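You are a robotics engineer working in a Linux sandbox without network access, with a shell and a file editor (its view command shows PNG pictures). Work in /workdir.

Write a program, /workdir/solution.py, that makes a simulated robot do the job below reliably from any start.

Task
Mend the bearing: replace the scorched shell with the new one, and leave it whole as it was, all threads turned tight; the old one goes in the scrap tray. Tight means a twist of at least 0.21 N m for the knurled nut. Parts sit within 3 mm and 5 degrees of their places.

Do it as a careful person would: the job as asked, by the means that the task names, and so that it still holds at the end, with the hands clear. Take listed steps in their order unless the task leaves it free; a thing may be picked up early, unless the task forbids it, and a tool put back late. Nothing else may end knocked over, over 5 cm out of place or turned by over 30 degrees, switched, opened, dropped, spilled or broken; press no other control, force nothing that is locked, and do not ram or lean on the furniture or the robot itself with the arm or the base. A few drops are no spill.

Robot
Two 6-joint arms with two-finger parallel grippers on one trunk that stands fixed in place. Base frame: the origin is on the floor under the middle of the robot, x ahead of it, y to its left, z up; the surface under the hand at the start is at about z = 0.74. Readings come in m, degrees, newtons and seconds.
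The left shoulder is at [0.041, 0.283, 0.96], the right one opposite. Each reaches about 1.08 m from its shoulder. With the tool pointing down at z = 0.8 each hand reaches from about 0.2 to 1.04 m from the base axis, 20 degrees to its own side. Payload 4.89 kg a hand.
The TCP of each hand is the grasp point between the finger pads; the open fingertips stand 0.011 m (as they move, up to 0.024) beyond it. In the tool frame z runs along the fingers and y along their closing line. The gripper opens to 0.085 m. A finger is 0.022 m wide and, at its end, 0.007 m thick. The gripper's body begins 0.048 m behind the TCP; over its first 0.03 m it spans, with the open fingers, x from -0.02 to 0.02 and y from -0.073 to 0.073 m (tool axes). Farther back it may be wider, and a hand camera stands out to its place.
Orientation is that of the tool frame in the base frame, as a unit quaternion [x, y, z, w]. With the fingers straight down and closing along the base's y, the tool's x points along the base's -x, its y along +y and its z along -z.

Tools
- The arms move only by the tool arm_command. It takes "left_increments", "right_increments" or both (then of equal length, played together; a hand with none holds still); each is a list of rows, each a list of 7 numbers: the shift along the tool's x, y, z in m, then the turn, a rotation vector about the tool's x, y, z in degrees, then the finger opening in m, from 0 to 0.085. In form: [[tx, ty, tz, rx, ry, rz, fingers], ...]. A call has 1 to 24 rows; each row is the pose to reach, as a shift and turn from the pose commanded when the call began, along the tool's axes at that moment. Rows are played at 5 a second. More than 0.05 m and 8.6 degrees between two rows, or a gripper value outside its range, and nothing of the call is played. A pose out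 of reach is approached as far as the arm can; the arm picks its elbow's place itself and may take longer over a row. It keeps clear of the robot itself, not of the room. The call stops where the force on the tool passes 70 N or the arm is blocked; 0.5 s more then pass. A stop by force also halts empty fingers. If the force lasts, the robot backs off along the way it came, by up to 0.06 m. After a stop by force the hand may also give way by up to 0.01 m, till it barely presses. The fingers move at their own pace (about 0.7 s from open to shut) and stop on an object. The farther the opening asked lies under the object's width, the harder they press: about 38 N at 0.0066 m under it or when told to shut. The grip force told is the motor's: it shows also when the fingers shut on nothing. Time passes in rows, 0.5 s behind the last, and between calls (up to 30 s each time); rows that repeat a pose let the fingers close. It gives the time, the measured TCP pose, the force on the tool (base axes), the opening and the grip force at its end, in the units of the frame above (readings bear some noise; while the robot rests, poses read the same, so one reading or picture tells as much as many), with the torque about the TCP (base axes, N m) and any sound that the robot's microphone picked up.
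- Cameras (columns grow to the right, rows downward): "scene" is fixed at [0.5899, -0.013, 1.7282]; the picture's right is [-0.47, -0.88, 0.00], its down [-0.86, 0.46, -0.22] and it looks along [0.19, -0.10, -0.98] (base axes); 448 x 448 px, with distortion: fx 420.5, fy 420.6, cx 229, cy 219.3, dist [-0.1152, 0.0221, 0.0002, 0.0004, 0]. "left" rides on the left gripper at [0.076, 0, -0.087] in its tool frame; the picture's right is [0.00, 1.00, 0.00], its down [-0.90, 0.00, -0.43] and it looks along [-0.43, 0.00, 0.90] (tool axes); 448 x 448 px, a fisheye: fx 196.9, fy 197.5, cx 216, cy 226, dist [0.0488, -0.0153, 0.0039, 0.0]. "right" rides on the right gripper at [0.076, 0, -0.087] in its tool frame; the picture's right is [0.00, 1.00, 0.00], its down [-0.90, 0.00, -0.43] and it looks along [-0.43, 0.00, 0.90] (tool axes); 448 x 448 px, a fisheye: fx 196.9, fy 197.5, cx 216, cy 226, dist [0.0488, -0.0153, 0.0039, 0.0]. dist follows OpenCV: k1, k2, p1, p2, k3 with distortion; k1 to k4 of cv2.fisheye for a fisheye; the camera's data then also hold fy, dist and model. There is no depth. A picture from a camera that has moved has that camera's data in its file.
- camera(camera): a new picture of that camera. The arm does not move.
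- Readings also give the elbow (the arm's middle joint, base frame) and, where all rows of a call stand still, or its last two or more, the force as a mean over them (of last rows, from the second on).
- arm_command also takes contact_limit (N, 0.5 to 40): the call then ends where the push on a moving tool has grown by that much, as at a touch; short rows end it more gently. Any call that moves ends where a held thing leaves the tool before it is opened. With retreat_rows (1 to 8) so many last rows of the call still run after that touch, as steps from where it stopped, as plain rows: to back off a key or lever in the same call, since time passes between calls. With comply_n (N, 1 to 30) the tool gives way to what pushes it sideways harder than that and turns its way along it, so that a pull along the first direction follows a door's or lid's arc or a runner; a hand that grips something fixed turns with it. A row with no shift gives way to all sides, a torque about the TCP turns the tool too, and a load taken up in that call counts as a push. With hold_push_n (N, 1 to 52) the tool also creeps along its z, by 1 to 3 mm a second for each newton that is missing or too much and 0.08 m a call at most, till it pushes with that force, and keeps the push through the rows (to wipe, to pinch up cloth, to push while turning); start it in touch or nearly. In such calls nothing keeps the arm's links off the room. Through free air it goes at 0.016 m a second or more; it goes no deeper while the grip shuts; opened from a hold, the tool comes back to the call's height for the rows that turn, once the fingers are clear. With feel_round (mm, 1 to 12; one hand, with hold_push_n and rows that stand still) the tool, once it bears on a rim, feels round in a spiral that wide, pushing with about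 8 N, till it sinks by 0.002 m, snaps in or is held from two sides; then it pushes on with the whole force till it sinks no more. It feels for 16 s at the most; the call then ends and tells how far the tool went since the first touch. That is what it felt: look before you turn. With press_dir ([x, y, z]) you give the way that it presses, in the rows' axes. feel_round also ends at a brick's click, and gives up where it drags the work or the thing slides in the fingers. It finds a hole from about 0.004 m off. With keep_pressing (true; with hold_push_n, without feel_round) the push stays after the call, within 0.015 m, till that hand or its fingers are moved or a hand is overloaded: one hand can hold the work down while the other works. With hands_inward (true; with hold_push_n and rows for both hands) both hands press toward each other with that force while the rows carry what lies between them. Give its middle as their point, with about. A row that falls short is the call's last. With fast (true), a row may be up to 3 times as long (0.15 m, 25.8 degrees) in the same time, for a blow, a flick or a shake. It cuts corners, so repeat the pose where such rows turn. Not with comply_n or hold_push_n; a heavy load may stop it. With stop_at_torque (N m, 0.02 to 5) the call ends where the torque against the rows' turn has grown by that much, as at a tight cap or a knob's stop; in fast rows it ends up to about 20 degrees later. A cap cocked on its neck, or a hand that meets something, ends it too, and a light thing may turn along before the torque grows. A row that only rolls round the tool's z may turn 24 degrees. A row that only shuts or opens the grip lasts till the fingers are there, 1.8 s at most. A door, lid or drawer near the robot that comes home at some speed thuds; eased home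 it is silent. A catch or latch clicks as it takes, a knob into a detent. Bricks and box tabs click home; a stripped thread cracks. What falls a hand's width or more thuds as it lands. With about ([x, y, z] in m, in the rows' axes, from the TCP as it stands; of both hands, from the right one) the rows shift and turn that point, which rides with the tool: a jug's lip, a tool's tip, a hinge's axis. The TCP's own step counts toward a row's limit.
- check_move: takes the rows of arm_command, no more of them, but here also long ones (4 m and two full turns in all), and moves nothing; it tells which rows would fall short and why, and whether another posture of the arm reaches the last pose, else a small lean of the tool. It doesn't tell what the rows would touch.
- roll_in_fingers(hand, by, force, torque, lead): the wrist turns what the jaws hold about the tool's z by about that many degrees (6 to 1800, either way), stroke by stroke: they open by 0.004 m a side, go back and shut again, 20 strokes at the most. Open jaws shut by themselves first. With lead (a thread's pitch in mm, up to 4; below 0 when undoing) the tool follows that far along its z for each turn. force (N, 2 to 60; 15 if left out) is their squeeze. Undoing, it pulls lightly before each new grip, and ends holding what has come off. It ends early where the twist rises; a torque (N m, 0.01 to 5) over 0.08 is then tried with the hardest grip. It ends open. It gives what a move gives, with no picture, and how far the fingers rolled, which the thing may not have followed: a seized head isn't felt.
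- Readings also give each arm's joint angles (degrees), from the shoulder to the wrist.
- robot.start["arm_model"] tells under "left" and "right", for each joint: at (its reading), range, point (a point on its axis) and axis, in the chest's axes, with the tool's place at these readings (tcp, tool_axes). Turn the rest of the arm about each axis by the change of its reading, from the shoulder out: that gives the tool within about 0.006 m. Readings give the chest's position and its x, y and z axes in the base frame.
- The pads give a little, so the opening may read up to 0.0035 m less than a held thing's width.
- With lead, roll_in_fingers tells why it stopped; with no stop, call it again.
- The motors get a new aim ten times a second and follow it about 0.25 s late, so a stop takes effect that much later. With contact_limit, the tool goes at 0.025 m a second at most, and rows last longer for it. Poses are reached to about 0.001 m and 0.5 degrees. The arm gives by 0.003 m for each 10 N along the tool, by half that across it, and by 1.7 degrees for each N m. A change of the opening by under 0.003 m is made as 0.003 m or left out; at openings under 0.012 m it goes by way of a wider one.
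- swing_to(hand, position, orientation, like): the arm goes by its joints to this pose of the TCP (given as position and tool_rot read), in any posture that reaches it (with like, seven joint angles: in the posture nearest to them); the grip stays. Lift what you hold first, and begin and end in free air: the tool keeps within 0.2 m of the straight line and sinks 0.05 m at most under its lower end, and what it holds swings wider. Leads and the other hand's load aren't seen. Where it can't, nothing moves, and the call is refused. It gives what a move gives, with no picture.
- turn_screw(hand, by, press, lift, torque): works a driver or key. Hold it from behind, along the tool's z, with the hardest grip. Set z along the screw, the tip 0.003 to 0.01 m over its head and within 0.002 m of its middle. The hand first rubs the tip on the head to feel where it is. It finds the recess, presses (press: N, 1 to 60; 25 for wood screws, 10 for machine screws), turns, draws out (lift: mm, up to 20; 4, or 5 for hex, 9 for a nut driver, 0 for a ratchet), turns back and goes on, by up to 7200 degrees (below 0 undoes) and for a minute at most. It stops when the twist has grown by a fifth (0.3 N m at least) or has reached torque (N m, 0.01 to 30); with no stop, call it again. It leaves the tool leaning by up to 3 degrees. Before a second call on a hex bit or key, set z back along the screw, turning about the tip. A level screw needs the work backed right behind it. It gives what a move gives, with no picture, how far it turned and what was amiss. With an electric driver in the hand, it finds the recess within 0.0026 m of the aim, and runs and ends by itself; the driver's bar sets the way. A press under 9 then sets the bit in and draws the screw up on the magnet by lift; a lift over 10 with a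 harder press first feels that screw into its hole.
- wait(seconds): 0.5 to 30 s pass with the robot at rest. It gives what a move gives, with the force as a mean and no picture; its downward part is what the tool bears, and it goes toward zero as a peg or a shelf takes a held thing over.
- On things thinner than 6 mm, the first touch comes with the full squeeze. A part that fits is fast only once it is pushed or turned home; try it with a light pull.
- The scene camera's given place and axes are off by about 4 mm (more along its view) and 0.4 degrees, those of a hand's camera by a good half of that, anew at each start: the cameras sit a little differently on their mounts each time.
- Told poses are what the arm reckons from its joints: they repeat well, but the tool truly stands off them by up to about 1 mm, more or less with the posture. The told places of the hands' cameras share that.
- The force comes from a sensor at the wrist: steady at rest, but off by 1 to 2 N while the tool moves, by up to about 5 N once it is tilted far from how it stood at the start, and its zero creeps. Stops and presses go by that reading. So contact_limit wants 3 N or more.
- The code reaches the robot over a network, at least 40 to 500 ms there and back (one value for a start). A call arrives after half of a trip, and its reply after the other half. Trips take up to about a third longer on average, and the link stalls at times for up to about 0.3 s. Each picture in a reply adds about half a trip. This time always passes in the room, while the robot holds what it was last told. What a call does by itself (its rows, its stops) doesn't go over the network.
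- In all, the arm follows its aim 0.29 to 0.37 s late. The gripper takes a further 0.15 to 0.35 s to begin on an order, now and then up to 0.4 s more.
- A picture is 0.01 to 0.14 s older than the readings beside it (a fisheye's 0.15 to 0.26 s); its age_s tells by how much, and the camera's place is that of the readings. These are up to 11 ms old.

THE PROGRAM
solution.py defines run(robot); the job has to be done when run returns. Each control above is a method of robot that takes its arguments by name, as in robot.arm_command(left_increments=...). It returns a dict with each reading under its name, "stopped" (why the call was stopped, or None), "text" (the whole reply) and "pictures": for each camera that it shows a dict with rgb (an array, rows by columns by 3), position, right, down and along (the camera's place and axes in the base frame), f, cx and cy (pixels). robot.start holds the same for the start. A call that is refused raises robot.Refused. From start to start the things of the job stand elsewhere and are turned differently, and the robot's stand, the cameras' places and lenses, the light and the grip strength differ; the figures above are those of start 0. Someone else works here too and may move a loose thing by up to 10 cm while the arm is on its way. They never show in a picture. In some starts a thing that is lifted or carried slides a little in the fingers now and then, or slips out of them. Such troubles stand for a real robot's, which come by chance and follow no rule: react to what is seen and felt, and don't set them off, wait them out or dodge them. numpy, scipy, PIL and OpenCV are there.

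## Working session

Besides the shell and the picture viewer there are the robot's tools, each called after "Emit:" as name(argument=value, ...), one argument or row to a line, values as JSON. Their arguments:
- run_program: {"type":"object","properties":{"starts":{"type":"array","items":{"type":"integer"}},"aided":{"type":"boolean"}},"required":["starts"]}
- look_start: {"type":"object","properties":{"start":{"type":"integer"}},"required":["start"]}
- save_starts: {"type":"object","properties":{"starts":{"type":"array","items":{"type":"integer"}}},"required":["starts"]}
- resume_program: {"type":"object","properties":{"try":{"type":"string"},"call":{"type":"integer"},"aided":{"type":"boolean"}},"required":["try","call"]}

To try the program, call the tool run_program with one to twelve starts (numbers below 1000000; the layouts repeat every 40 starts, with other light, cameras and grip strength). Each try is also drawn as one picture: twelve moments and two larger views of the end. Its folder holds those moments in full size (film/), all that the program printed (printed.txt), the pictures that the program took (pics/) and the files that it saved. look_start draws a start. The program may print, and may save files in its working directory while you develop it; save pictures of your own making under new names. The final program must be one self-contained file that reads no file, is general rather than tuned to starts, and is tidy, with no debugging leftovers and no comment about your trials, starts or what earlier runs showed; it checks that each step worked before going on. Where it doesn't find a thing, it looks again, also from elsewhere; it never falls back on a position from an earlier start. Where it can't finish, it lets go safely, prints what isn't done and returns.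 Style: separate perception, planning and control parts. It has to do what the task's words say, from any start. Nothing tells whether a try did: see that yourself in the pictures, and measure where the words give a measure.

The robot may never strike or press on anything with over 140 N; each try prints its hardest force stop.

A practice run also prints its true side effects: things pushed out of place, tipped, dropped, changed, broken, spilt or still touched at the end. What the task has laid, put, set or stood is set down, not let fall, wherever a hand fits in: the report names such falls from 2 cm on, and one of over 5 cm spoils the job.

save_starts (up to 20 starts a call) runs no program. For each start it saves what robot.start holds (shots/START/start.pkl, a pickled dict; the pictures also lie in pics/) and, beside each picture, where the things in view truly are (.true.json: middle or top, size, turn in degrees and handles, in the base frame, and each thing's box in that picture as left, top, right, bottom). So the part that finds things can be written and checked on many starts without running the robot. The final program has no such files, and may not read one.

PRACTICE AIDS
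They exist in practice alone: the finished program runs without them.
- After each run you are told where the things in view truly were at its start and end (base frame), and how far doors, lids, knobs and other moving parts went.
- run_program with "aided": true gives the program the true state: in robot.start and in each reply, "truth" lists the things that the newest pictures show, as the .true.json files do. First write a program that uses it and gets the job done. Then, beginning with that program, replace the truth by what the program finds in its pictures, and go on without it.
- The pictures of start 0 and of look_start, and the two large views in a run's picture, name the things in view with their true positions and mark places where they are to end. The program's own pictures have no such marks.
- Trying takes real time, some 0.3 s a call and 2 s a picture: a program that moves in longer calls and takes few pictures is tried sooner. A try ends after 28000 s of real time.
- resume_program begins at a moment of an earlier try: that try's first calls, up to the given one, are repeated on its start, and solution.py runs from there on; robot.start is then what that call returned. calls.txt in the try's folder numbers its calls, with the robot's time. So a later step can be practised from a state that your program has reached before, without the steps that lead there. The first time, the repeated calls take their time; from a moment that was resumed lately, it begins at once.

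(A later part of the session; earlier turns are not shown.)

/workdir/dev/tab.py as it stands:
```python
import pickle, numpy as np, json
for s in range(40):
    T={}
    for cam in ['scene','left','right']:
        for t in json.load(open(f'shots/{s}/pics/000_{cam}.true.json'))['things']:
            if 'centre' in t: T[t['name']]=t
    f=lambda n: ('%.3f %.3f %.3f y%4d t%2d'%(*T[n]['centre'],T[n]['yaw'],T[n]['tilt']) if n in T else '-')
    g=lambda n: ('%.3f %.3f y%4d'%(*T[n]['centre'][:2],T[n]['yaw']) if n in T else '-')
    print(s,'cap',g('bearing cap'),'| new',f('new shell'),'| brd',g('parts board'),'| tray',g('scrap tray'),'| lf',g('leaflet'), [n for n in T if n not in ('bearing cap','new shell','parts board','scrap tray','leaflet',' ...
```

```bash
cd /workdir && cat src/60_job.py; cat dev/trace.py
```

```text
# ======================================================================================================
# The job: looking for things with the robot's cameras, and the steps of the repair
# ======================================================================================================

class Seeker:
    """Moves the cameras to where they see a thing, and keeps what is known of the workplace up to date."""

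    CLOSE, HIGH = 0.13, 0.24

    def __init__(self, robot, work, planner, hands):
        self.work, self.planner, self.hands = work, planner, hands
        self.scene_camera = Camera(robot, 'scene', Estimate(np.eye(4)))

    def overview(self):
        self.hands.park()
        return self.scene_camera.view()

    def look_at(self, point, height, unlike=()):
        """The arm that is best placed to look down on a point and its picture; None if no arm gets there."""
        choices = [(*self.planner.viewpoint(arm, point, height, unlike), arm) for arm in self.hands.arms]
        cost, tool, arm = min(choices, key=lambda choice: choice[0] + (choice[2] is not self.hands.arms[0]))
        if cost == np.inf:
            return None
        self.hands.travel(arm, tool, None if arm.load else FULL_OPENING)
        return arm, arm.view()

    def map_table(self, view, without=None):
        self.work.map.add(view, self.work.bodies(without), self.work.table)

    def survey(self):
        """Notes roughly where the things stand, as far as the scene camera shows them."""
        work, view = self.work, self.overview()
        for part in (work.bearing, work.tray, work.board, work.new_shell):
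            sightings = rough_sightings(view, part.kind, work.bodies(), work.table)
            part.place = sightings[0].place if sightings else None
        self.map_table(view)

    def wide_views(self, part):
        """Yields views to search in: over the part's last place, from the scene camera, then all along the table."""
        nearby = [] if part.place is None else [part.middle]
        sweep = [(x, y) for y in (0.0, -0.2, -0.4, 0.2, 0.4) for x in (0.75, 0.5)]
        for point in (*nearby, None, *sweep):
            found = (None, self.overview()) if point is None else self.look_at(point, self.HIGH)
            if found:
                self.map_table(found[1], part)
                yield found[1]

    def leads(self, part):
        """Yields the points where a part may be, the likeliest first."""
        if part.place is not None:
            yield part.middle
        for view in self.wide_views(part):
            for sighting in rough_sightings(view, part.kind, self.work.bodies(part), self.work.table)[:3]:
                yield carry(sighting.place, part.kind.shape.middle)

    def sighting(self, part, view, point):
        """The best pose for a part near a point in a view, whether it lies loose or sits on the bearing."""
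        work, known = self.work, self.work.bodies(part)
        sightings = [find_pose(part.kind, [view], known, work.table, point, 0.15)]
        if part.seat is not None and np.linalg.norm(point[:2] - work.seat(part)[:2, 3]) < 0.06:
            heights = (0.0, THREAD_START - CAP_TOP) if part.kind is NUT else (0.0,)
            sightings += [refine(part.kind, lifted(work.seat(part), height), [view], known, SEAT_FREEDOM)
                          for height in heights]
        return max(sightings, key=lambda sighting: sighting.score)

    def look_closely(self, part, point):
        """Looks for a part about a point, and again from other sides while it does not show clearly."""
        kind, best, tools = part.kind, Sighting(None, 0.0), []
        while len(tools) < 3 and best.score < kind.clear_score:
            found = self.look_at(point, self.CLOSE, tools)
            if not found:
                break
            arm, view = found
            tools.append(arm.tool)
            place, score = self.sighting(part, view, point)
            self.work.map.add(view, self.work.bodies(part) + ([Body(kind.shape, place)] if score else []), self.work.table)
            if score < 0.4 * kind.clear_score:
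                if best.place is None:
                    break
                continue
            middle = carry(place, kind.shape.middle)
            aside, point = np.linalg.norm((middle - point)[:2]), middle
            best = max(best, Sighting(place, score * (1.0 if aside < 0.05 else 0.7)), key=lambda sighting: sighting.score)
        if best.score < 0.75 * kind.clear_score:
            return False
        part.place = best.place if part.place is None else kind.twin_like(best.place, part.place)
        return True

    def find(self, part):
        """Finds a part closely enough to work on it, searching ever wider."""
        tried = []
        for point in self.leads(part):
            if sum(np.linalg.norm((point - earlier)[:2]) < 0.03 for earlier in tried) < 2:
                tried.append(point)
                if self.look_closely(part, point):
                    return
        raise Unfinished(f'the {part.name} was not found')

    def measure_bearing(self, arm):
        """Fits the bearing and the mount of this arm's camera together, from four sides and a touch on a nut."""
        work, hands = self.work, self.hands
        over = lifted(work.bearing.place, 0.095) @ DOWN
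        tools = over @ np.array([turn('z', angle) for angle in range(0, 360, 15)])
        rolls = arm.chain.postures(tools)[1]
        views = []
        for roll in np.sign(arm.roll + 1e-6) * np.array([135, 45, -45, -135]):
            hands.travel(arm, tools[np.abs(rolls - roll).argmin()], FULL_OPENING)
            views.append(arm.view())
        body = Body(BEARING.shape, Estimate(work.bearing.place, 5, (0.2, 0.2, 5)))
        fit_edges(views, [body], (8, 5, 3, 2))
        nut_top = pose(carry(body.place @ work.nuts[0].seat, (0, 0, NUT_HEIGHT + tip_reach(0))), arm.aim[:3, :3])
        arm.move(lifted(nut_top, 20 * MM), 0.0)
        if not arm.feel_to(lifted(nut_top, -8 * MM), 4.0, 1.5 * MM):
            raise Mishap('the fingers did not feel the bearing where it seemed to be')
        arm.settle()
        body = Body(BEARING.shape, Estimate(lifted(body.place, arm.tool[2, 3] - nut_top[2, 3]), (3, 3, 0), (0.2, 0.2, 3)))
        hands.withdraw(arm)
        if fit_edges(views, [body]) < 0.75 * BEARING.clear_score:
            raise Mishap('the pictures of the bearing do not agree')
        arm.camera.mount = Estimate(arm.camera.mount.value)
        work.set_bearing(body.place)
        for view in views:
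            self.map_table(view)

    def measure_load(self, arm):
        """Fits how the load sits in the fingers, together with the housing below; gives the housing's pose."""
        part, grasp = arm.load
        view = arm.view(of_load=True)
        scenery = self.work.bodies(self.work.bearing)
        housing = Body(HOUSING.shape, Estimate(self.work.bearing.place, 0.5, (0, 0, 0.3)))
        place, score = fit_held(part.kind, arm.tool, arm.load_place, view, [housing, *scenery])
        if score < 0.6 * part.kind.clear_score:
            raise Mishap(f'the {part.name} does not show in the fingers as it should')
        arm.load = Load(part, grasp._replace(tool=inverse(place) @ arm.tool))
        fit_edges([view], [housing], (3, 2, 1.5), [Body(part.kind.shape, place), *scenery])
        return housing.place


class Job:
    """The steps of the repair. Each can be begun again after a mishap."""

    TRIES = 6
    NUDGES = [(0, 0), (0, 0)] + circle(0.9, sides=4) + [(0, 0)] + circle(1.6, start=30, end=390, sides=6)

    def __init__(self, robot):
        self.work = Workplace()
        self.planner = Planner(self.work)
        self.hands = Hands(robot, self.planner)
        self.seeker = Seeker(robot, self.work, self.planner, self.hands)

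    @property
    def main(self):
        return self.hands.arms[0]

    def steps(self):
        work = self.work
        return [('find and measure the bearing', self.get_bearings, ()),
                *((f'unscrew the {nut.name}', self.set_aside, (nut,)) for nut in work.nuts),
                ('take the cap off', self.set_aside, (work.cap,)),
                ('put the scorched shell in the scrap tray', self.scrap, (work.old_shell,)),
                ('seat the new shell', self.mount, (work.new_shell,)),
                ('put the cap on', self.mount, (work.cap,)),
                *((f'screw the {nut.name} on tight', self.screw_on, (nut,)) for nut in work.nuts),
                (f'check that the {work.nuts[0].name} is still tight', self.retighten, (work.nuts[0],)),
                ('check that the scorched shell is still in the tray', self.scrap, (work.old_shell,))]

    def persist(self, step, *arguments):
        """Does a step, and begins it again after each mishap."""
        for _ in range(self.TRIES):
            try:
                self.empty_hands()
                return step(*arguments)
            except Mishap as mishap:
                print(f'Trying again: {mishap}.')
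        raise Unfinished('it failed too often')

    def empty_hands(self):
        for arm in self.hands.arms:
            if arm.load:
                self.seeker.map_table(arm.view())
                self.lay_aside(arm, arm.load.part.kind.rests)

    def lay_aside(self, arm, rests):
        part, grasp = arm.load
        for rest in rests:
            place = self.planner.put(arm, part, grasp, self.planner.spots(part, rest, {arm, self.main}))[1]
            if place is not None:
                return self.hands.lay(arm, place)
        raise Unfinished(f'there is no room to lay the {part.name} down')

    def get_bearings(self):
        """Finds the things, and chooses the main arm: the one that best reaches the bearing and the tray."""
        work, planner = self.work, self.planner
        self.seeker.survey()
        if work.bearing.place is None:
            self.seeker.find(work.bearing)
        studs = [work.seat(nut)[:3, 3] for nut in work.nuts]
        tray = [] if work.tray.place is None else [work.tray.middle]

        def effort(arm):
            over_bearing = planner.reaches_over(arm, studs, work.table + 0.16)
            return over_bearing.sum() + np.minimum(planner.reaches_over(arm, studs + tray, work.table + 0.05), 20).sum()

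        self.hands.arms.sort(key=effort)
        self.seeker.find(work.bearing)
        self.hands.arms.sort(key=lambda arm: effort(arm) == np.inf)
        self.seeker.measure_bearing(self.main)
        for part in (work.tray, work.new_shell):
            if part.place is None:
                self.seeker.find(part)

    def first_grasp(self, part):
        for _, grasp in self.planner.takes(self.main, part, part.kind.seating):
            return grasp
        raise Unfinished(f'the {part.name} is out of reach')

    def take_off(self, part):
        """Takes a part off the bearing if it sits there; tells whether it did."""
        height = self.work.height_on_seat(part)
        if height is None:
            return False
        grasp = self.first_grasp(part)
        self.hands.reach_round(self.main, part, grasp)
        if part.kind is NUT:
            Threads(self.main).undo(height)
        self.hands.shut_on(self.main, part, grasp)
        self.hands.lift(self.main, part, grasp)
        return True

    def locate(self, part):
        """Finds a part, unless it sits untouched where the bearing's measure puts it."""
        if part.place is None or not np.allclose(part.place, self.work.seat(part)):
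            self.seeker.find(part)

    def set_aside(self, part):
        self.locate(part)
        if self.take_off(part):
            self.lay_aside(self.main, part.kind.rests[:1])
        elif part.kind.shape.lowest(part.place) > self.work.table + 3 * MM:
            self.lay_anew(part)

    def lay_anew(self, part):
        """Moves a loose part to a free spot in the main arm's reach, and as near to upright as can be done."""
        for rest, arm in product(part.kind.rests, self.hands.arms):
            goals = self.planner.spots(part, rest, {arm, self.main})
            transfer = self.planner.transfer(arm, part, part.kind.grasps, goals)
            if transfer:
                self.hands.take(arm, part, transfer.grasp)
                return self.hands.lay(arm, transfer.place)
        raise Mishap(f'there is no way to take the {part.name} where it lies')

    def scrap(self, part):
        """Sets a part down in the scrap tray, unless it shows there already."""
        work, planner = self.work, self.planner
        for _ in range(self.TRIES):
            self.locate(part)
            if not self.take_off(part):
                self.seeker.find(work.tray)
                if work.lies_in_tray(part):
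                    return
                transfers = ((arm, planner.transfer(arm, part, part.kind.grasps, planner.in_tray(rest)))
                             for rest, arm in product(part.kind.rests, self.hands.arms))
                arm, transfer = next((entry for entry in transfers if entry[1]), (None, None))
                if not transfer:
                    self.lay_anew(part)
                    continue
                self.hands.take(arm, part, transfer.grasp)
            arm = next(arm for arm in self.hands.arms if arm.load)
            self.seeker.find(work.tray)
            goals = [goal for rest in part.kind.rests for goal in planner.in_tray(rest)]
            place = planner.put(arm, part, arm.load.grasp, goals)[1]
            if place is None:
                self.lay_aside(arm, part.kind.rests)
            else:
                self.hands.lay(arm, place)
        raise Mishap(f'the {part.name} does not show in the tray')

    def fetch(self, part, seats):
        """Takes a loose part with the main hand in a grasp that suits its seat; gives that seat."""
        goals = [Goal(self.work.bearing.place @ seat, 0.0) for seat in seats]
        for _ in range(self.TRIES):
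            self.seeker.find(part)
            transfer = self.planner.transfer(self.main, part, part.kind.seating, goals)
            if transfer:
                self.hands.take(self.main, part, transfer.grasp)
                return inverse(self.work.bearing.place) @ transfer.place
            self.lay_anew(part)
        raise Mishap(f'the {part.name} could not be laid ready')

    def insert(self, seat, entry, force, is_home):
        """Lowers the load onto a seat, from the height at which it could first touch, and tries beside
        that line where it meets something on the way."""
        arm, part = self.main, self.main.load.part
        self.hands.travel(arm, lifted(self.work.bearing.place @ seat, entry + 14 * MM) @ arm.load.grasp.tool)
        for nudge in self.NUDGES:
            if nudge == (0, 0):
                arm.move(at_height(arm.aim, (lifted(self.work.bearing.place @ seat, entry + 10 * MM) @ arm.load.grasp.tool)[2, 3]))
                place = self.seeker.measure_load(arm) @ seat
            tool = shift(*np.multiply(nudge, MM)) @ place @ arm.load.grasp.tool
            if lean(tool @ DOWN) > 25:
                raise Mishap(f'the {part.name} has turned in the fingers')
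            arm.move(at_height(tool, max(arm.aim[2, 3], tool[2, 3])))
            arm.feel_to(lifted(tool, -4 * MM), force, 2 * MM)
            if is_home(arm.tool[2, 3] - tool[2, 3]):
                return
            arm.move(lifted(arm.aim, 5 * MM))
        arm.move(lifted(tool, entry + 14 * MM))
        raise Mishap(f'the {part.name} did not go onto its seat')

    def mount(self, part):
        """Puts the shell on the shaft, or the cap over the studs the way round that it was."""
        arm, work = self.main, self.work
        seats = [part.seat] if part.kind is CAP else part.kind.twins(part.seat)
        entry, force = (STUD_TOP, 9.0) if part.kind is CAP else (18 * MM, 6.0)
        self.insert(self.fetch(part, seats), entry, force, lambda height: height < 2.5 * MM)
        part.place = work.seat(part)
        self.hands.release(arm, arm.load.grasp.opening)

    def screw_on(self, nut):
        arm, threads = self.main, Threads(self.main)
        thread_start = lifted(nut.seat, THREAD_START - CAP_TOP)
        seat = self.fetch(nut, nut.kind.twins(thread_start))
        arm.grip(Threads.LIGHT)
        self.insert(seat, STUD_TOP - THREAD_START, 5.0, lambda height: height < 2.2 * MM and threads.holds())
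        nut.place, arm.load = self.work.bearing.place @ seat, None
        arm.grip(Threads.OPEN)
        arm.move(min((nut.place @ grasp.tool for grasp in NUT.seating), key=lambda tool: angle_between(tool, arm.aim)))
        turns = threads.run_down()
        self.hands.withdraw(arm)
        nut.place = self.work.seat(nut)
        if turns < 4.5:
            raise Mishap('the nut jammed on its way')

    def retighten(self, nut):
        self.hands.reach_round(self.main, nut, self.first_grasp(nut))
        twist = Threads(self.main).tighten()
        self.hands.withdraw(self.main)
        if twist < Threads.LEAST_TWIST:
            raise Mishap(f'the {nut.name} is not tight')

    def wind_up(self):
        """Lays down what is still held, and takes the hands clear."""
        for _ in range(self.TRIES):
            try:
                self.empty_hands()
                return self.hands.park()
            except (Mishap, Unfinished) as trouble:
                print(f'While clearing away: {trouble}.')


def run(robot):
    job = Job(robot)
    to_do = job.steps()
    try:
        while to_do:
            name, step, arguments = to_do[0]
            job.persist(step, *arguments)
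            print(f'Done: {name}.')
            to_do.pop(0)
    except (Unfinished, robot.Refused) as reason:
        print(f'Giving up: {reason}. Not done: {"; ".join(step[0] for step in to_do)}.')
    job.wind_up()


# ---- development trace ----
import pickle as _pk, time as _tm
_LOG = []; _TRUTH = {}
def _f(T):
    if T is None: return 'None'
    return '[%.1f %.1f %.1f] h%.1f l%.1f' % (*(T[:3,3]*1000), heading(T), lean(T))
def _wrapm(cls, name, show):
    old = getattr(cls, name)
    def new(self, *a, **k):
        t0 = _tm.process_time()
        r = old(self, *a, **k)
        print(show(self, r, *a, **k), '(%.1fs)' % (_tm.process_time()-t0))
        return r
    setattr(cls, name, new)
class _Rob:
    def __init__(s, r): s.r, s.start, s.Refused, s.n = r, r.start, r.Refused, 0
    def arm_command(s, **k):
        r = s.r.arm_command(**k); s.n += 1
        h = 'left' if 'left_increments' in k else 'right'; rows = k[h+'_increments']
        T = pose(r[h+'_position'], Rotation.from_quat(r[h+'_tool_rot']).as_matrix())
        print('    #%d %.1f %s n%d %s j6 %.0f F%s Mz%.2f w%.1f g%.0f %s %s %s' % (s.n, r['time'], h[0], len(rows), _f(T@DOWN), r[h+'_joint angles'][6], r[h+'_wrist_force'], r[h+'_moment'][2], r[h+'_width']*1000, r[h+'_grip_force'],
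              {a[:7]:b for a,b in k.items() if 'incr' not in a} or '', (r['stopped'] or '')[:100].replace('the force on the tool changed by as much as was asked','CONTACT'), [(a,str(r[a])[:80]) for a in r if 'reach' in a or 'sound' in a or 'hear' in a] or ''))
        return r
    def wait(s, **k): s.n += 1; return s.r.wait(**k)
    def camera(s, **k):
        r = s.r.camera(**k); s.n += 1
        if 'truth' in r:
            _TRUTH['now'] = r['truth']
        return r
_oldview = Camera.view
def _view(self, blockers=()):
    pic = self.robot.camera(camera=self.name)['pictures'][self.name]
    v = View(pic, self.tint, self.mount, blockers); w = _JOB[0].work
    _LOG.append(dict(n=self.robot.n, cam=self.name, pic=pic, tint=self.tint, mount=(self.mount.prior, self.mount.spread), table=w.table, truth=_TRUTH.get('now'),
                     places={p.name: p.place for p in w.parts}, arms={a.hand: (a.tool, a.width, a.load and (a.load.part.name, a.load.grasp.tool)) for a in _JOB[0].hands.arms}))
    _pk.dump(_LOG, open('log.pkl', 'wb'))
    print('  view %d (#%d) %s' % (len(_LOG)-1, self.robot.n, self.name))
    return v
Camera.view = _view
def _true(name):
    name = {'cap':'bearing cap','bearing':'bearing cap','first nut':'knurled nut','second nut':'knurled nut'}.get(name, name)
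    return ['%s y%.0f t%d' % (t['centre'], t['yaw'], t['tilt']) for t in _TRUTH.get('now', []) if t['name']==name and 'centre' in t] or ''
_wrapm(Seeker, 'sighting', lambda s, r, part, view, point: '  sighting %s %.2f %s mid %s %s' % (part.name, r.score, _f(r.place), None if r.place is None else np.round(carry(r.place, part.kind.shape.middle)*1000,1), _true(part.name)))
_wrapm(Seeker, 'survey', lambda s, r: '  survey ' + '; '.join('%s %s' % (p.name, _f(p.place)) for p in s.work.parts if p.place is not None))
_wrapm(Seeker, 'measure_bearing', lambda s, r, arm: '  bearing %s %s mount %s' % (arm.hand, _f(s.work.bearing.place), np.round(motion_of(arm.camera.mount.value)*[1e3,1e3,1e3,57.3,57.3,57.3],2)))
_wrapm(Seeker, 'measure_load', lambda s, r, arm: '  housing moved %s load %s %s' % (np.round(motion_of(inverse(s.work.bearing.place)@r)*[1e3,1e3,1e3,57.3,57.3,57.3],2), np.round(carry(arm.load_place, arm.load.part.kind.shape.middle)*1000,1), _true(arm.load.part.name)))
_wrapm(Planner, 'transfer', lambda s, r, arm, part, g, goals: '  transfer %s %s %s' % (arm.hand, part.name, r and 'cost %.1f w%.0f take %s put %s' % (r.grasp.cost, r.grasp.width*1000, _f(part.place@r.grasp.tool@DOWN), _f(r.place))))
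_wrapm(Threads, 'tighten', lambda s, r: '  tighten %.2f' % r)
_wrapm(Threads, 'run_down', lambda s, r: '  run down %.2f turns' % r)
_oldheld = fit_held
def fit_held(kind, tool, place, view, known):
    r = _oldheld(kind, tool, place, view, known)
    print('  held %.2f change in tool axes' % r.score, np.round(motion_of(inverse(tool) @ r.place @ inverse(place) @ tool)*[1e3,1e3,1e3,57.3,57.3,57.3],1))
    return r
_oldfit = fit_edges
def fit_edges(views, *a, **k):
    r = _oldfit(views, *a, **k)
    if len(views) > 1: print('  joint fit %.2f' % r)
    return r
_JOB = []
_oldinit = Job.__init__
def _init(self, robot): _oldinit(self, robot); _JOB.append(self)
Job.__init__ = _init
_oldrun = run
def run(robot):
    _oldrun(_Rob(robot))
```

```bash
cd /workdir && ls runs/010_start0 && grep -v "^    #" runs/010_start0/printed.txt | cut -c1-220
```

```text
calls.txt
film
film.png
log.pkl
pics
printed.txt
solution.py
  view 0 (#5) scene
  survey bearing [813.9 -7.6 786.0] h90.0 l0.0; scrap tray [784.8 177.8 740.0] h90.0 l0.0; parts board [846.0 -214.8 740.0] h60.0 l0.0; new shell [803.6 -259.9 740.0] h30.0 l0.0 (0.1s)
  view 1 (#8) left
  sighting bearing 0.75 [811.6 -10.1 786.0] h90.2 l0.0 mid [811.6 -10.1 786.5] ['[0.81, -0.01, 0.808] y-90 t0'] (0.2s)
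  view 2 (#11) left
  view 3 (#14) left
  view 4 (#17) left
  view 5 (#20) left
  joint fit 0.72
  joint fit 0.72
  bearing left [810.8 -10.4 786.2] h90.2 l0.1 mount [-0.94  1.55 -3.56 -0.19  0.13  0.1 ] (1.0s)
Done: find and measure the bearing.
Done: unscrew the first nut.
Done: unscrew the second nut.
Done: take the cap off.
  view 6 (#126) left
  sighting scrap tray 0.71 [780.9 174.4 740.2] h90.2 l0.0 mid [780.9 174.4 756.2] ['[0.78, 0.175, 0.756] y-90 t0'] (0.2s)
  view 7 (#134) left
  sighting scorched shell 0.73 [782.2 173.6 740.2] h90.4 l0.0 mid [782.2 173.6 754.4] ['[0.781, 0.175, 0.758] y-90 t0'] (0.3s)
  view 8 (#137) left
  sighting scrap tray 0.69 [780.8 173.9 740.2] h90.1 l0.0 mid [780.8 173.9 756.2] ['[0.78, 0.175, 0.756] y-90 t0'] (0.2s)
Done: put the scorched shell in the scrap tray.
  view 9 (#141) right
  sighting new shell 0.74 [800.7 -259.0 748.3] h-48.9 l21.0 mid [ 798.4 -263.6  761.6] ['[0.797, -0.262, 0.764] y131 t20'] (0.9s)
  transfer left new shell None (0.0s)
  transfer left new shell cost 0.7 w45 take [788.8 -262.3 780.9] h-59.1 l28.6 put [915.8 184.6 740.2] h-90.0 l0.0 (2.4s)
  view 10 (#158) left
  sighting new shell 0.87 [917.2 185.3 740.2] h89.8 l0.0 mid [917.2 185.3 754.4] ['[0.916, 0.186, 0.755] y90 t0'] (0.3s)
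  transfer left new shell cost 0.6 w45 take [917.2 185.3 781.7] h-90.2 l0.0 put [810.8 -10.4 786.2] h-89.8 l0.1 (0.1s)
  view 11 (#168) left
  held 0.76 change in tool axes [ 0.7  0.8  1.3  0.1 -1.6 -0.2]
  housing moved [ 0.04  0.01  0.18  0.   -0.    0.03] load [811.7 -10.7 827.1] ['[0.811, -0.01, 0.826] y90 t4'] (0.2s)
Done: seat the new shell.
  view 12 (#175) left
  sighting cap 0.92 [721.8 -175.5 740.2] h29.9 l0.0 mid [ 721.8 -175.5  762.7] ['[0.721, -0.175, 0.762] y-150 t0'] (0.3s)
  transfer left cap cost 0.8 w13 take [721.8 -175.5 795.8] h-60.1 l0.0 put [810.8 -10.4 786.2] h90.2 l0.1 (0.1s)
  view 13 (#185) left
  held 0.76 change in tool axes [ 0.1 -0.5  0.5  0.1 -0.2  4.8]
  housing moved [-0.2   0.03 -0.07 -0.    0.    0.06] load [810.4 -11.4 858.9] ['[0.809, -0.011, 0.859] y-94 t0'] (0.2s)
Done: put the cap on.
  view 14 (#194) left
  sighting first nut 0.82 [722.1 -85.4 740.2] h7.1 l0.0 mid [722.1 -85.4 748.7] ['[0.705, 0.05, 0.748] y45 t0', '[0.721, -0.084, 0.748] y0 t0'] (0.4s)
  transfer left first nut cost 0.8 w28 take [722.1 -85.4 767.1] h7.1 l0.0 put [811.0 -52.4 823.7] h90.2 l0.1 (1.8s)
  view 15 (#206) left
  held 0.73 change in tool axes [ 0.5 -0.7  0.7 -0.1 -0.1 -0. ]
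  housing moved [-0.11  0.14  0.23 -0.   -0.    0.01] load [811.2 -53.5 844.6] ['[0.705, 0.05, 0.748] y45 t0', '[0.81, -0.053, 0.845] y37 t1'] (0.1s)
  tighten 0.35 (0.0s)
  run down 6.12 turns (0.1s)
Done: screw the first nut on tight.
  view 16 (#252) left
  sighting second nut 0.82 [705.6 49.2 740.2] h8.9 l0.0 mid [705.6  49.2 748.7] ['[0.705, 0.05, 0.748] y45 t0', '[0.81, -0.052, 0.824] y-14 t0'] (0.2s)
  transfer left second nut cost 0.8 w28 take [705.6 49.2 767.1] h-81.1 l0.0 put [810.7 31.6 823.7] h120.2 l0.1 (1.6s)
  view 17 (#264) left
  held 0.83 change in tool axes [ 0.2  1.   0.1  0.1 -0.1  0. ]
  housing moved [ 0.16 -0.23  0.13  0.   -0.   -0.01] load [811.7  32.2 844.9] ['[0.811, 0.033, 0.845] y37 t1', '[0.81, -0.052, 0.824] y-14 t0'] (0.2s)
  tighten 0.37 (0.0s)
  run down 6.09 turns (0.1s)
Done: screw the second nut on tight.
  tighten 0.35 (0.0s)
Done: check that the first nut is still tight.
  view 18 (#319) left
  sighting scorched shell 0.72 [782.1 173.8 740.2] h90.2 l0.0 mid [782.1 173.8 754.4] ['[0.781, 0.175, 0.758] y-90 t0'] (0.2s)
  view 19 (#322) left
  sighting scrap tray 0.69 [780.9 174.0 740.2] h90.1 l0.0 mid [780.9 174.  756.2] ['[0.78, 0.175, 0.756] y-90 t0'] (0.1s)
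Done: check that the scorched shell is still in the tray.
```

```bash
cd /workdir && cat dev/base.py dev/p1.py dev/ed.py; python3 dev/tab.py | head -60
```

```text
import pickle, sys, json, os, glob, time
for f in sorted(glob.glob('/workdir/src/*.py')): exec(compile(open(f).read(),f,'exec'))
def toolpose(st,h): return pose(st[h+'_position'],Rotation.from_quat(st[h+'_tool_rot']).as_matrix())
def overlay(v,bodies,sc=4,box=(100,100,340,340),text=''):
    x0,y0,x1,y1=box
    im=cv2.resize(v.rgb[y0:y1,x0:x1,::-1].copy(),None,fx=sc,fy=sc,interpolation=cv2.INTER_CUBIC)
    for b in bodies:
        i=v.visible_edges(b,bodies); q=v.project(carry(b.place,b.shape.edges[i,:3]))
        for u,w in q: cv2.circle(im,(int((u-x0+.5)*sc*8-4),int((w-y0+.5)*sc*8-4)),int(2+1.5*sc),(0,255,0),-1,cv2.LINE_AA,3)
    cv2.putText(im,text,(4,14),0,0.45,(0,255,255),1)
    return im
def grid(ims,cols,name='view/a.png'):
    ims=list(ims)
    while len(ims)%cols: ims.append(np.zeros_like(ims[0]))
    cv2.imwrite(name,np.vstack([np.hstack(ims[i:i+cols]) for i in range(0,len(ims),cols)]))
def fmt(T): m=motion_of(T); return 'p[%.2f %.2f %.2f] r[%.2f %.2f %.2f]'%(*(m[:3]*1000),*np.degrees(m[3:]))
def start(s): return pickle.load(open(f'/workdir/shots/{s}/start.pkl','rb'))
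def truth(s):
    out={}
    for c in ('scene','left','right'):
        for t in json.load(open(f'/workdir/shots/{s}/pics/000_{c}.true.json'))['things']:
            if 'centre' in t: out.setdefault(t['name'],t)
    return out

def mkview(pic,tint=None,mount=None,st=None,h=None):
    bl=[Body(Gripper(st[h+'_width']),toolpose(st,h))] if h in('left','right') else []
    v=View(pic,table_tint(pic['rgb']) if tint is None else tint,mount or Estimate(np.eye(4)),bl); v.rgb=np.asarray(pic['rgb']); return v
exec(open('dev/base.py').read())
class R:
    def __init__(s,st): s.start=st
ims=[]
for s in [int(a) for a in sys.argv[1:]]:
    t0=time.time(); st=start(s); T=truth(s); r=R(st)
    r.camera=lambda camera: {'pictures':st['pictures']}
    job=Job(r); 
    for a in job.hands.arms: a.parked=True
    job.seeker.survey(); w=job.work; pl=job.planner
    studs=[w.seat(n)[:3,3] for n in w.nuts]
    print(s,[(a.hand,np.round(pl.reaches_over(a,studs,0.9),2),np.round(pl.reaches_over(a,studs+[w.tray.middle],0.79),2)) for a in job.hands.arms],'%.1f'%(time.time()-t0))
    m=w.map; im=np.zeros(m.evidence.shape+(3,),np.uint8)
    im[m.evidence>0]=(0,90,0); im[m.inland>0]+=np.uint8((60,0,0)); im[...,2]=np.clip(m.clutter/0.28*255,0,255)
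    im=cv2.resize(im,None,fx=2,fy=2,interpolation=0)
    px=lambda p:(int((p[1]+0.9)/0.0025),int(p[0]/0.0025))
    for b in w.bodies():
        for p in carry(b.place,b.shape.hull): cv2.circle(im,px(p),1,(255,255,255))
    for part,c in ((w.nuts[0],(0,255,255)),(w.cap,(255,255,0))):
        t0=time.time(); g=pl.spots(part,part.kind.rests[0],job.hands.arms); 
        for x in g: cv2.circle(im,px(x.place[:3,3]),3,c)
        print('  ',part.name,len(g),np.round(g[0].place[:2,3],3),'%.1f'%(time.time()-t0))
    ims.append(im[100:,100:620][::-1,::-1].copy())
grid(ims,3)
def sub(f,a,b):
    f='/workdir/src/'+f; s=open(f).read(); assert s.count(a)==1,(f,a,s.count(a)); open(f,'w').write(s.replace(a,b))
0 cap 0.810 -0.010 y -90 | new 0.797 -0.262 0.764 y 131 t20 | brd 0.839 -0.217 y-117 | tray 0.780 0.175 y -90 | lf - [] 
1 cap 0.810 -0.010 y -90 | new 0.894 -0.104 0.754 y-149 t 0 | brd 0.770 -0.175 y -90 | tray 0.780 0.175 y -90 | lf - [] 
2 cap 0.610 0.010 y   0 | new 0.565 -0.052 0.754 y -92 t 0 | brd - | tray - | lf 0.617 0.235 y  14 [] 
3 cap 0.810 0.090 y -90 | new 0.859 0.015 0.761 y -58 t17 | brd 0.770 -0.075 y -90 | tray 0.780 0.275 y -90 | lf - [] 
4 cap 0.810 -0.010 y -90 | new 0.686 -0.218 0.754 y-121 t 0 | brd 0.701 -0.126 y -66 | tray 0.780 0.175 y -90 | lf - [] 
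5 cap 0.810 -0.010 y -90 | new 0.755 -0.170 0.768 y-107 t 0 | brd 0.782 -0.204 y-116 | tray - | lf - [] 
6 cap 0.810 -0.010 y -90 | new 0.743 0.056 0.754 y -94 t 0 | brd 0.770 -0.175 y -90 | tray 0.780 0.175 y -90 | lf - [] 
7 cap 0.810 -0.010 y -90 | new 0.870 -0.085 0.760 y -35 t15 | brd 0.770 -0.175 y -90 | tray 0.780 0.175 y -90 | lf - [] 
8 cap 0.810 -0.010 y -90 | new 0.706 -0.116 0.762 y   7 t24 | brd 0.694 -0.180 y -83 | tray 0.780 0.175 y -90 | lf - [] 
9 cap 0.810 -0.010 y -90 | new 0.712 -0.219 0.766 y-129 t23 | brd 0.685 -0.169 y -87 | tray 0.780 0.175 y -90 | lf - [] 
10 cap 0.810 -0.010 y -90 | new 0.865 -0.194 0.754 y 179 t 0 | brd - | tray 0.780 0.175 y -90 | lf - [] 
11 cap 0.810 -0.010 y -90 | new 0.785 -0.172 0.762 y-130 t20 | brd 0.714 -0.178 y -64 | tray 0.780 0.175 y -90 | lf - [] 
12 cap 0.810 -0.010 y -90 | new 0.711 -0.012 0.754 y 176 t 0 | brd 0.770 -0.175 y -90 | tray 0.780 0.175 y -90 | lf - [] 
13 cap 0.810 -0.010 y -90 | new 0.737 -0.059 0.754 y -36 t 0 | brd 0.770 -0.175 y -90 | tray 0.780 0.175 y -90 | lf - [] 
14 cap 0.810 -0.010 y -90 | new 0.783 -0.121 0.754 y-121 t 0 | brd 0.723 -0.189 y -82 | tray 0.780 0.175 y -90 | lf - [] 
15 cap 0.810 -0.010 y -90 | new 0.848 -0.116 0.768 y-108 t 0 | brd 0.886 -0.127 y -81 | tray 0.780 0.175 y -90 | lf - [] 
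16 cap 0.810 -0.010 y -90 | new 0.686 -0.210 0.761 y 130 t20 | brd 0.704 -0.136 y-119 | tray 0.780 0.175 y -90 | lf - [] 
17 cap 0.810 -0.010 y -90 | new 0.744 0.070 0.754 y -94 t 0 | brd 0.770 -0.175 y -90 | tray 0.780 0.175 y -90 | lf - [] 
18 cap 0.810 -0.010 y -90 | new 0.780 -0.217 0.762 y  11 t18 | brd - | tray 0.780 0.175 y -90 | lf - [] 
19 cap 0.810 -0.010 y -90 | new 0.853 -0.216 0.754 y -20 t 0 | brd 0.770 -0.175 y -90 | tray 0.780 0.175 y -90 | lf - [] 
20 cap 0.810 -0.010 y -90 | new 0.788 -0.295 0.754 y -62 t 0 | brd 0.752 -0.206 y-105 | tray 0.780 0.175 y -90 | lf - [] 
21 cap 0.810 -0.010 y -90 | new 0.657 -0.096 0.762 y -77 t20 | brd 0.699 -0.057 y-127 | tray 0.780 0.175 y -90 | lf - [] 
22 cap 0.810 -0.010 y -90 | new 0.745 -0.071 0.754 y 127 t 0 | brd 0.770 -0.175 y -90 | tray 0.780 0.175 y -90 | lf - [] 
23 cap 0.810 -0.010 y -90 | new 0.710 -0.004 0.754 y  88 t 0 | brd 0.770 -0.175 y -90 | tray 0.780 0.175 y -90 | lf - [] 
24 cap 0.810 -0.010 y -90 | new 0.804 -0.108 0.768 y -91 t 3 | brd 0.814 -0.153 y -56 | tray 0.780 0.175 y -90 | lf - [] 
25 cap 0.810 0.040 y -90 | new 0.669 -0.149 0.761 y 180 t18 | brd 0.740 -0.124 y -71 | tray 0.780 0.225 y -90 | lf - [] 
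26 cap 0.810 -0.010 y -90 | new 0.754 -0.252 0.761 y 107 t17 | brd 0.754 -0.172 y-103 | tray 0.780 0.175 y -90 | lf - [] 
27 cap 0.810 0.090 y -90 | new 0.725 0.006 0.754 y-117 t 0 | brd 0.770 -0.075 y -90 | tray 0.780 0.275 y -90 | lf - [] 
28 cap 0.580 -0.071 y -45 | new 0.634 0.016 0.754 y -12 t 0 | brd 0.668 -0.216 y -45 | tray 0.428 0.039 y -45 | lf 0.816 0.189 y -42 [] 
29 cap 0.810 0.040 y -90 | new 0.665 -0.155 0.754 y -16 t 0 | brd 0.702 -0.070 y -75 | tray 0.780 0.225 y -90 | lf - [] 
30 cap 0.810 0.090 y -90 | new 0.927 -0.147 0.762 y -19 t20 | brd 0.876 -0.092 y -96 | tray 0.780 0.275 y -90 | lf - [] 
31 cap 0.810 -0.010 y -90 | new 0.737 -0.091 0.762 y  95 t20 | brd 0.722 -0.135 y-108 | tray - | lf - [] 
32 cap 0.810 -0.010 y -90 | new 0.715 0.037 0.754 y-123 t 0 | brd 0.770 -0.175 y -90 | tray 0.780 0.175 y -90 | lf - [] 
33 cap 0.810 -0.010 y -90 | new 0.766 -0.254 0.754 y 179 t 0 | brd 0.770 -0.175 y -90 | tray 0.780 0.175 y -90 | lf - [] 
34 cap 0.810 -0.010 y -90 | new 0.689 -0.223 0.754 y -95 t 0 | brd 0.770 -0.175 y -90 | tray 0.780 0.175 y -90 | lf - [] 
35 cap 0.810 -0.010 y -90 | new 0.860 -0.122 0.754 y  -8 t 0 | brd 0.770 -0.175 y -90 | tray 0.780 0.175 y -90 | lf - [] 
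36 cap 0.810 0.040 y -90 | new 0.864 -0.056 0.754 y 177 t 0 | brd 0.770 -0.125 y -90 | tray 0.780 0.225 y -90 | lf - [] 
37 cap 0.810 -0.010 y -90 | new 0.690 -0.062 0.754 y-166 t 0 | brd 0.770 -0.175 y -90 | tray 0.780 0.175 y -90 | lf - [] 
38 cap 0.810 0.040 y -90 | new 0.829 -0.191 0.762 y 171 t25 | brd - | tray 0.780 0.225 y -90 | lf - [] 
39 cap 0.810 -0.010 y -90 | new 0.693 -0.117 0.768 y -23 t 0 | brd 0.709 -0.160 y -88 | tray 0.780 0.175 y -90 | lf - [] 
```

```bash
cd /workdir && python3 dev/p1.py 2 28 0 && python3 - <<'E'
import cv2,numpy as np
a=[cv2.imread(f'/workdir/shots/{s}/pics/000_scene.png') for s in (2,28,0)]
b=cv2.imread('/workdir/view/a.png')
a=np.hstack([cv2.resize(x,(520,520)) for x in a])
cv2.imwrite('/workdir/view/a.png',np.vstack([a,b]))
E
cat shots/2/pics/000_scene.true.json | head -c 2500
```

```text
2 [('left', array([0.06, 0.05]), array([0.06, 0.05, 0.08])), ('right', array([0.07, 0.07]), array([0.07, 0.07, 0.09]))] 0.2
   first nut 1440 [ 0.666 -0.089] 0.5
   cap 84 [0.771 0.106] 0.4
28 [('left', array([0.05, 0.05]), array([0.05, 0.05, 0.04])), ('right', array([0.05, 0.07]), array([0.05, 0.07, 0.1 ]))] 0.2
   first nut 1440 [ 0.714 -0.055] 0.5
   cap 112 [ 0.729 -0.055] 0.4
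0 [('left', array([0.04, 0.03]), array([0.04, 0.03, 0.  ])), ('right', array([0.04, 0.06]), array([0.04, 0.06,  inf]))] 0.2
   first nut 1440 [ 0.724 -0.098] 0.5
   cap 104 [ 0.724 -0.143] 0.3
{"time_s": 0.0, "things": [{"name": "new shell", "centre": [0.565, -0.052, 0.754], "size": [0.05, 0.045, 0.029], "yaw": -92.0, "tilt": 0, "foot_top_z": [0.74, 0.769], "box": [190, 205, 222, 238]}, {"name": "bearing cap", "centre": [0.61, 0.01, 0.808], "size": [0.112, 0.035, 0.045], "yaw": 0.0, "tilt": 0, "foot_top_z": [0.786, 0.831], "box": [215, 182, 268, 218]}, {"name": "knurled nut", "centre": [0.568, 0.01, 0.824], "size": [0.028, 0.028, 0.017], "yaw": 0.0, "tilt": 0, "foot_top_z": [0.816, 0.833], "box": [214, 177, 230, 192]}, {"name": "knurled nut", "centre": [0.652, 0.01, 0.824], "size": [0.028, 0.028, 0.017], "yaw": 0.0, "tilt": 0, "foot_top_z": [0.816, 0.833], "box": [254, 198, 270, 214]}, {"name": "scorched shell", "centre": [0.61, 0.01, 0.8], "size": [0.05, 0.045, 0.029], "yaw": 0.0, "tilt": 0, "foot_top_z": [0.786, 0.815], "box": [225, 182, 258, 217]}, {"name": "scrap tray", "top": [0.425, -0.02, 0.744], "size": [0.124, 0.114], "yaw": 0.0}, {"name": "leaflet", "centre": [0.617, 0.235, 0.873], "size": [0.42, 0.193, 0.265], "yaw": 14.0, "tilt": 0, "foot_top_z": [0.74, 1.005], "box": [187, -6, 449, 186]}]}
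```

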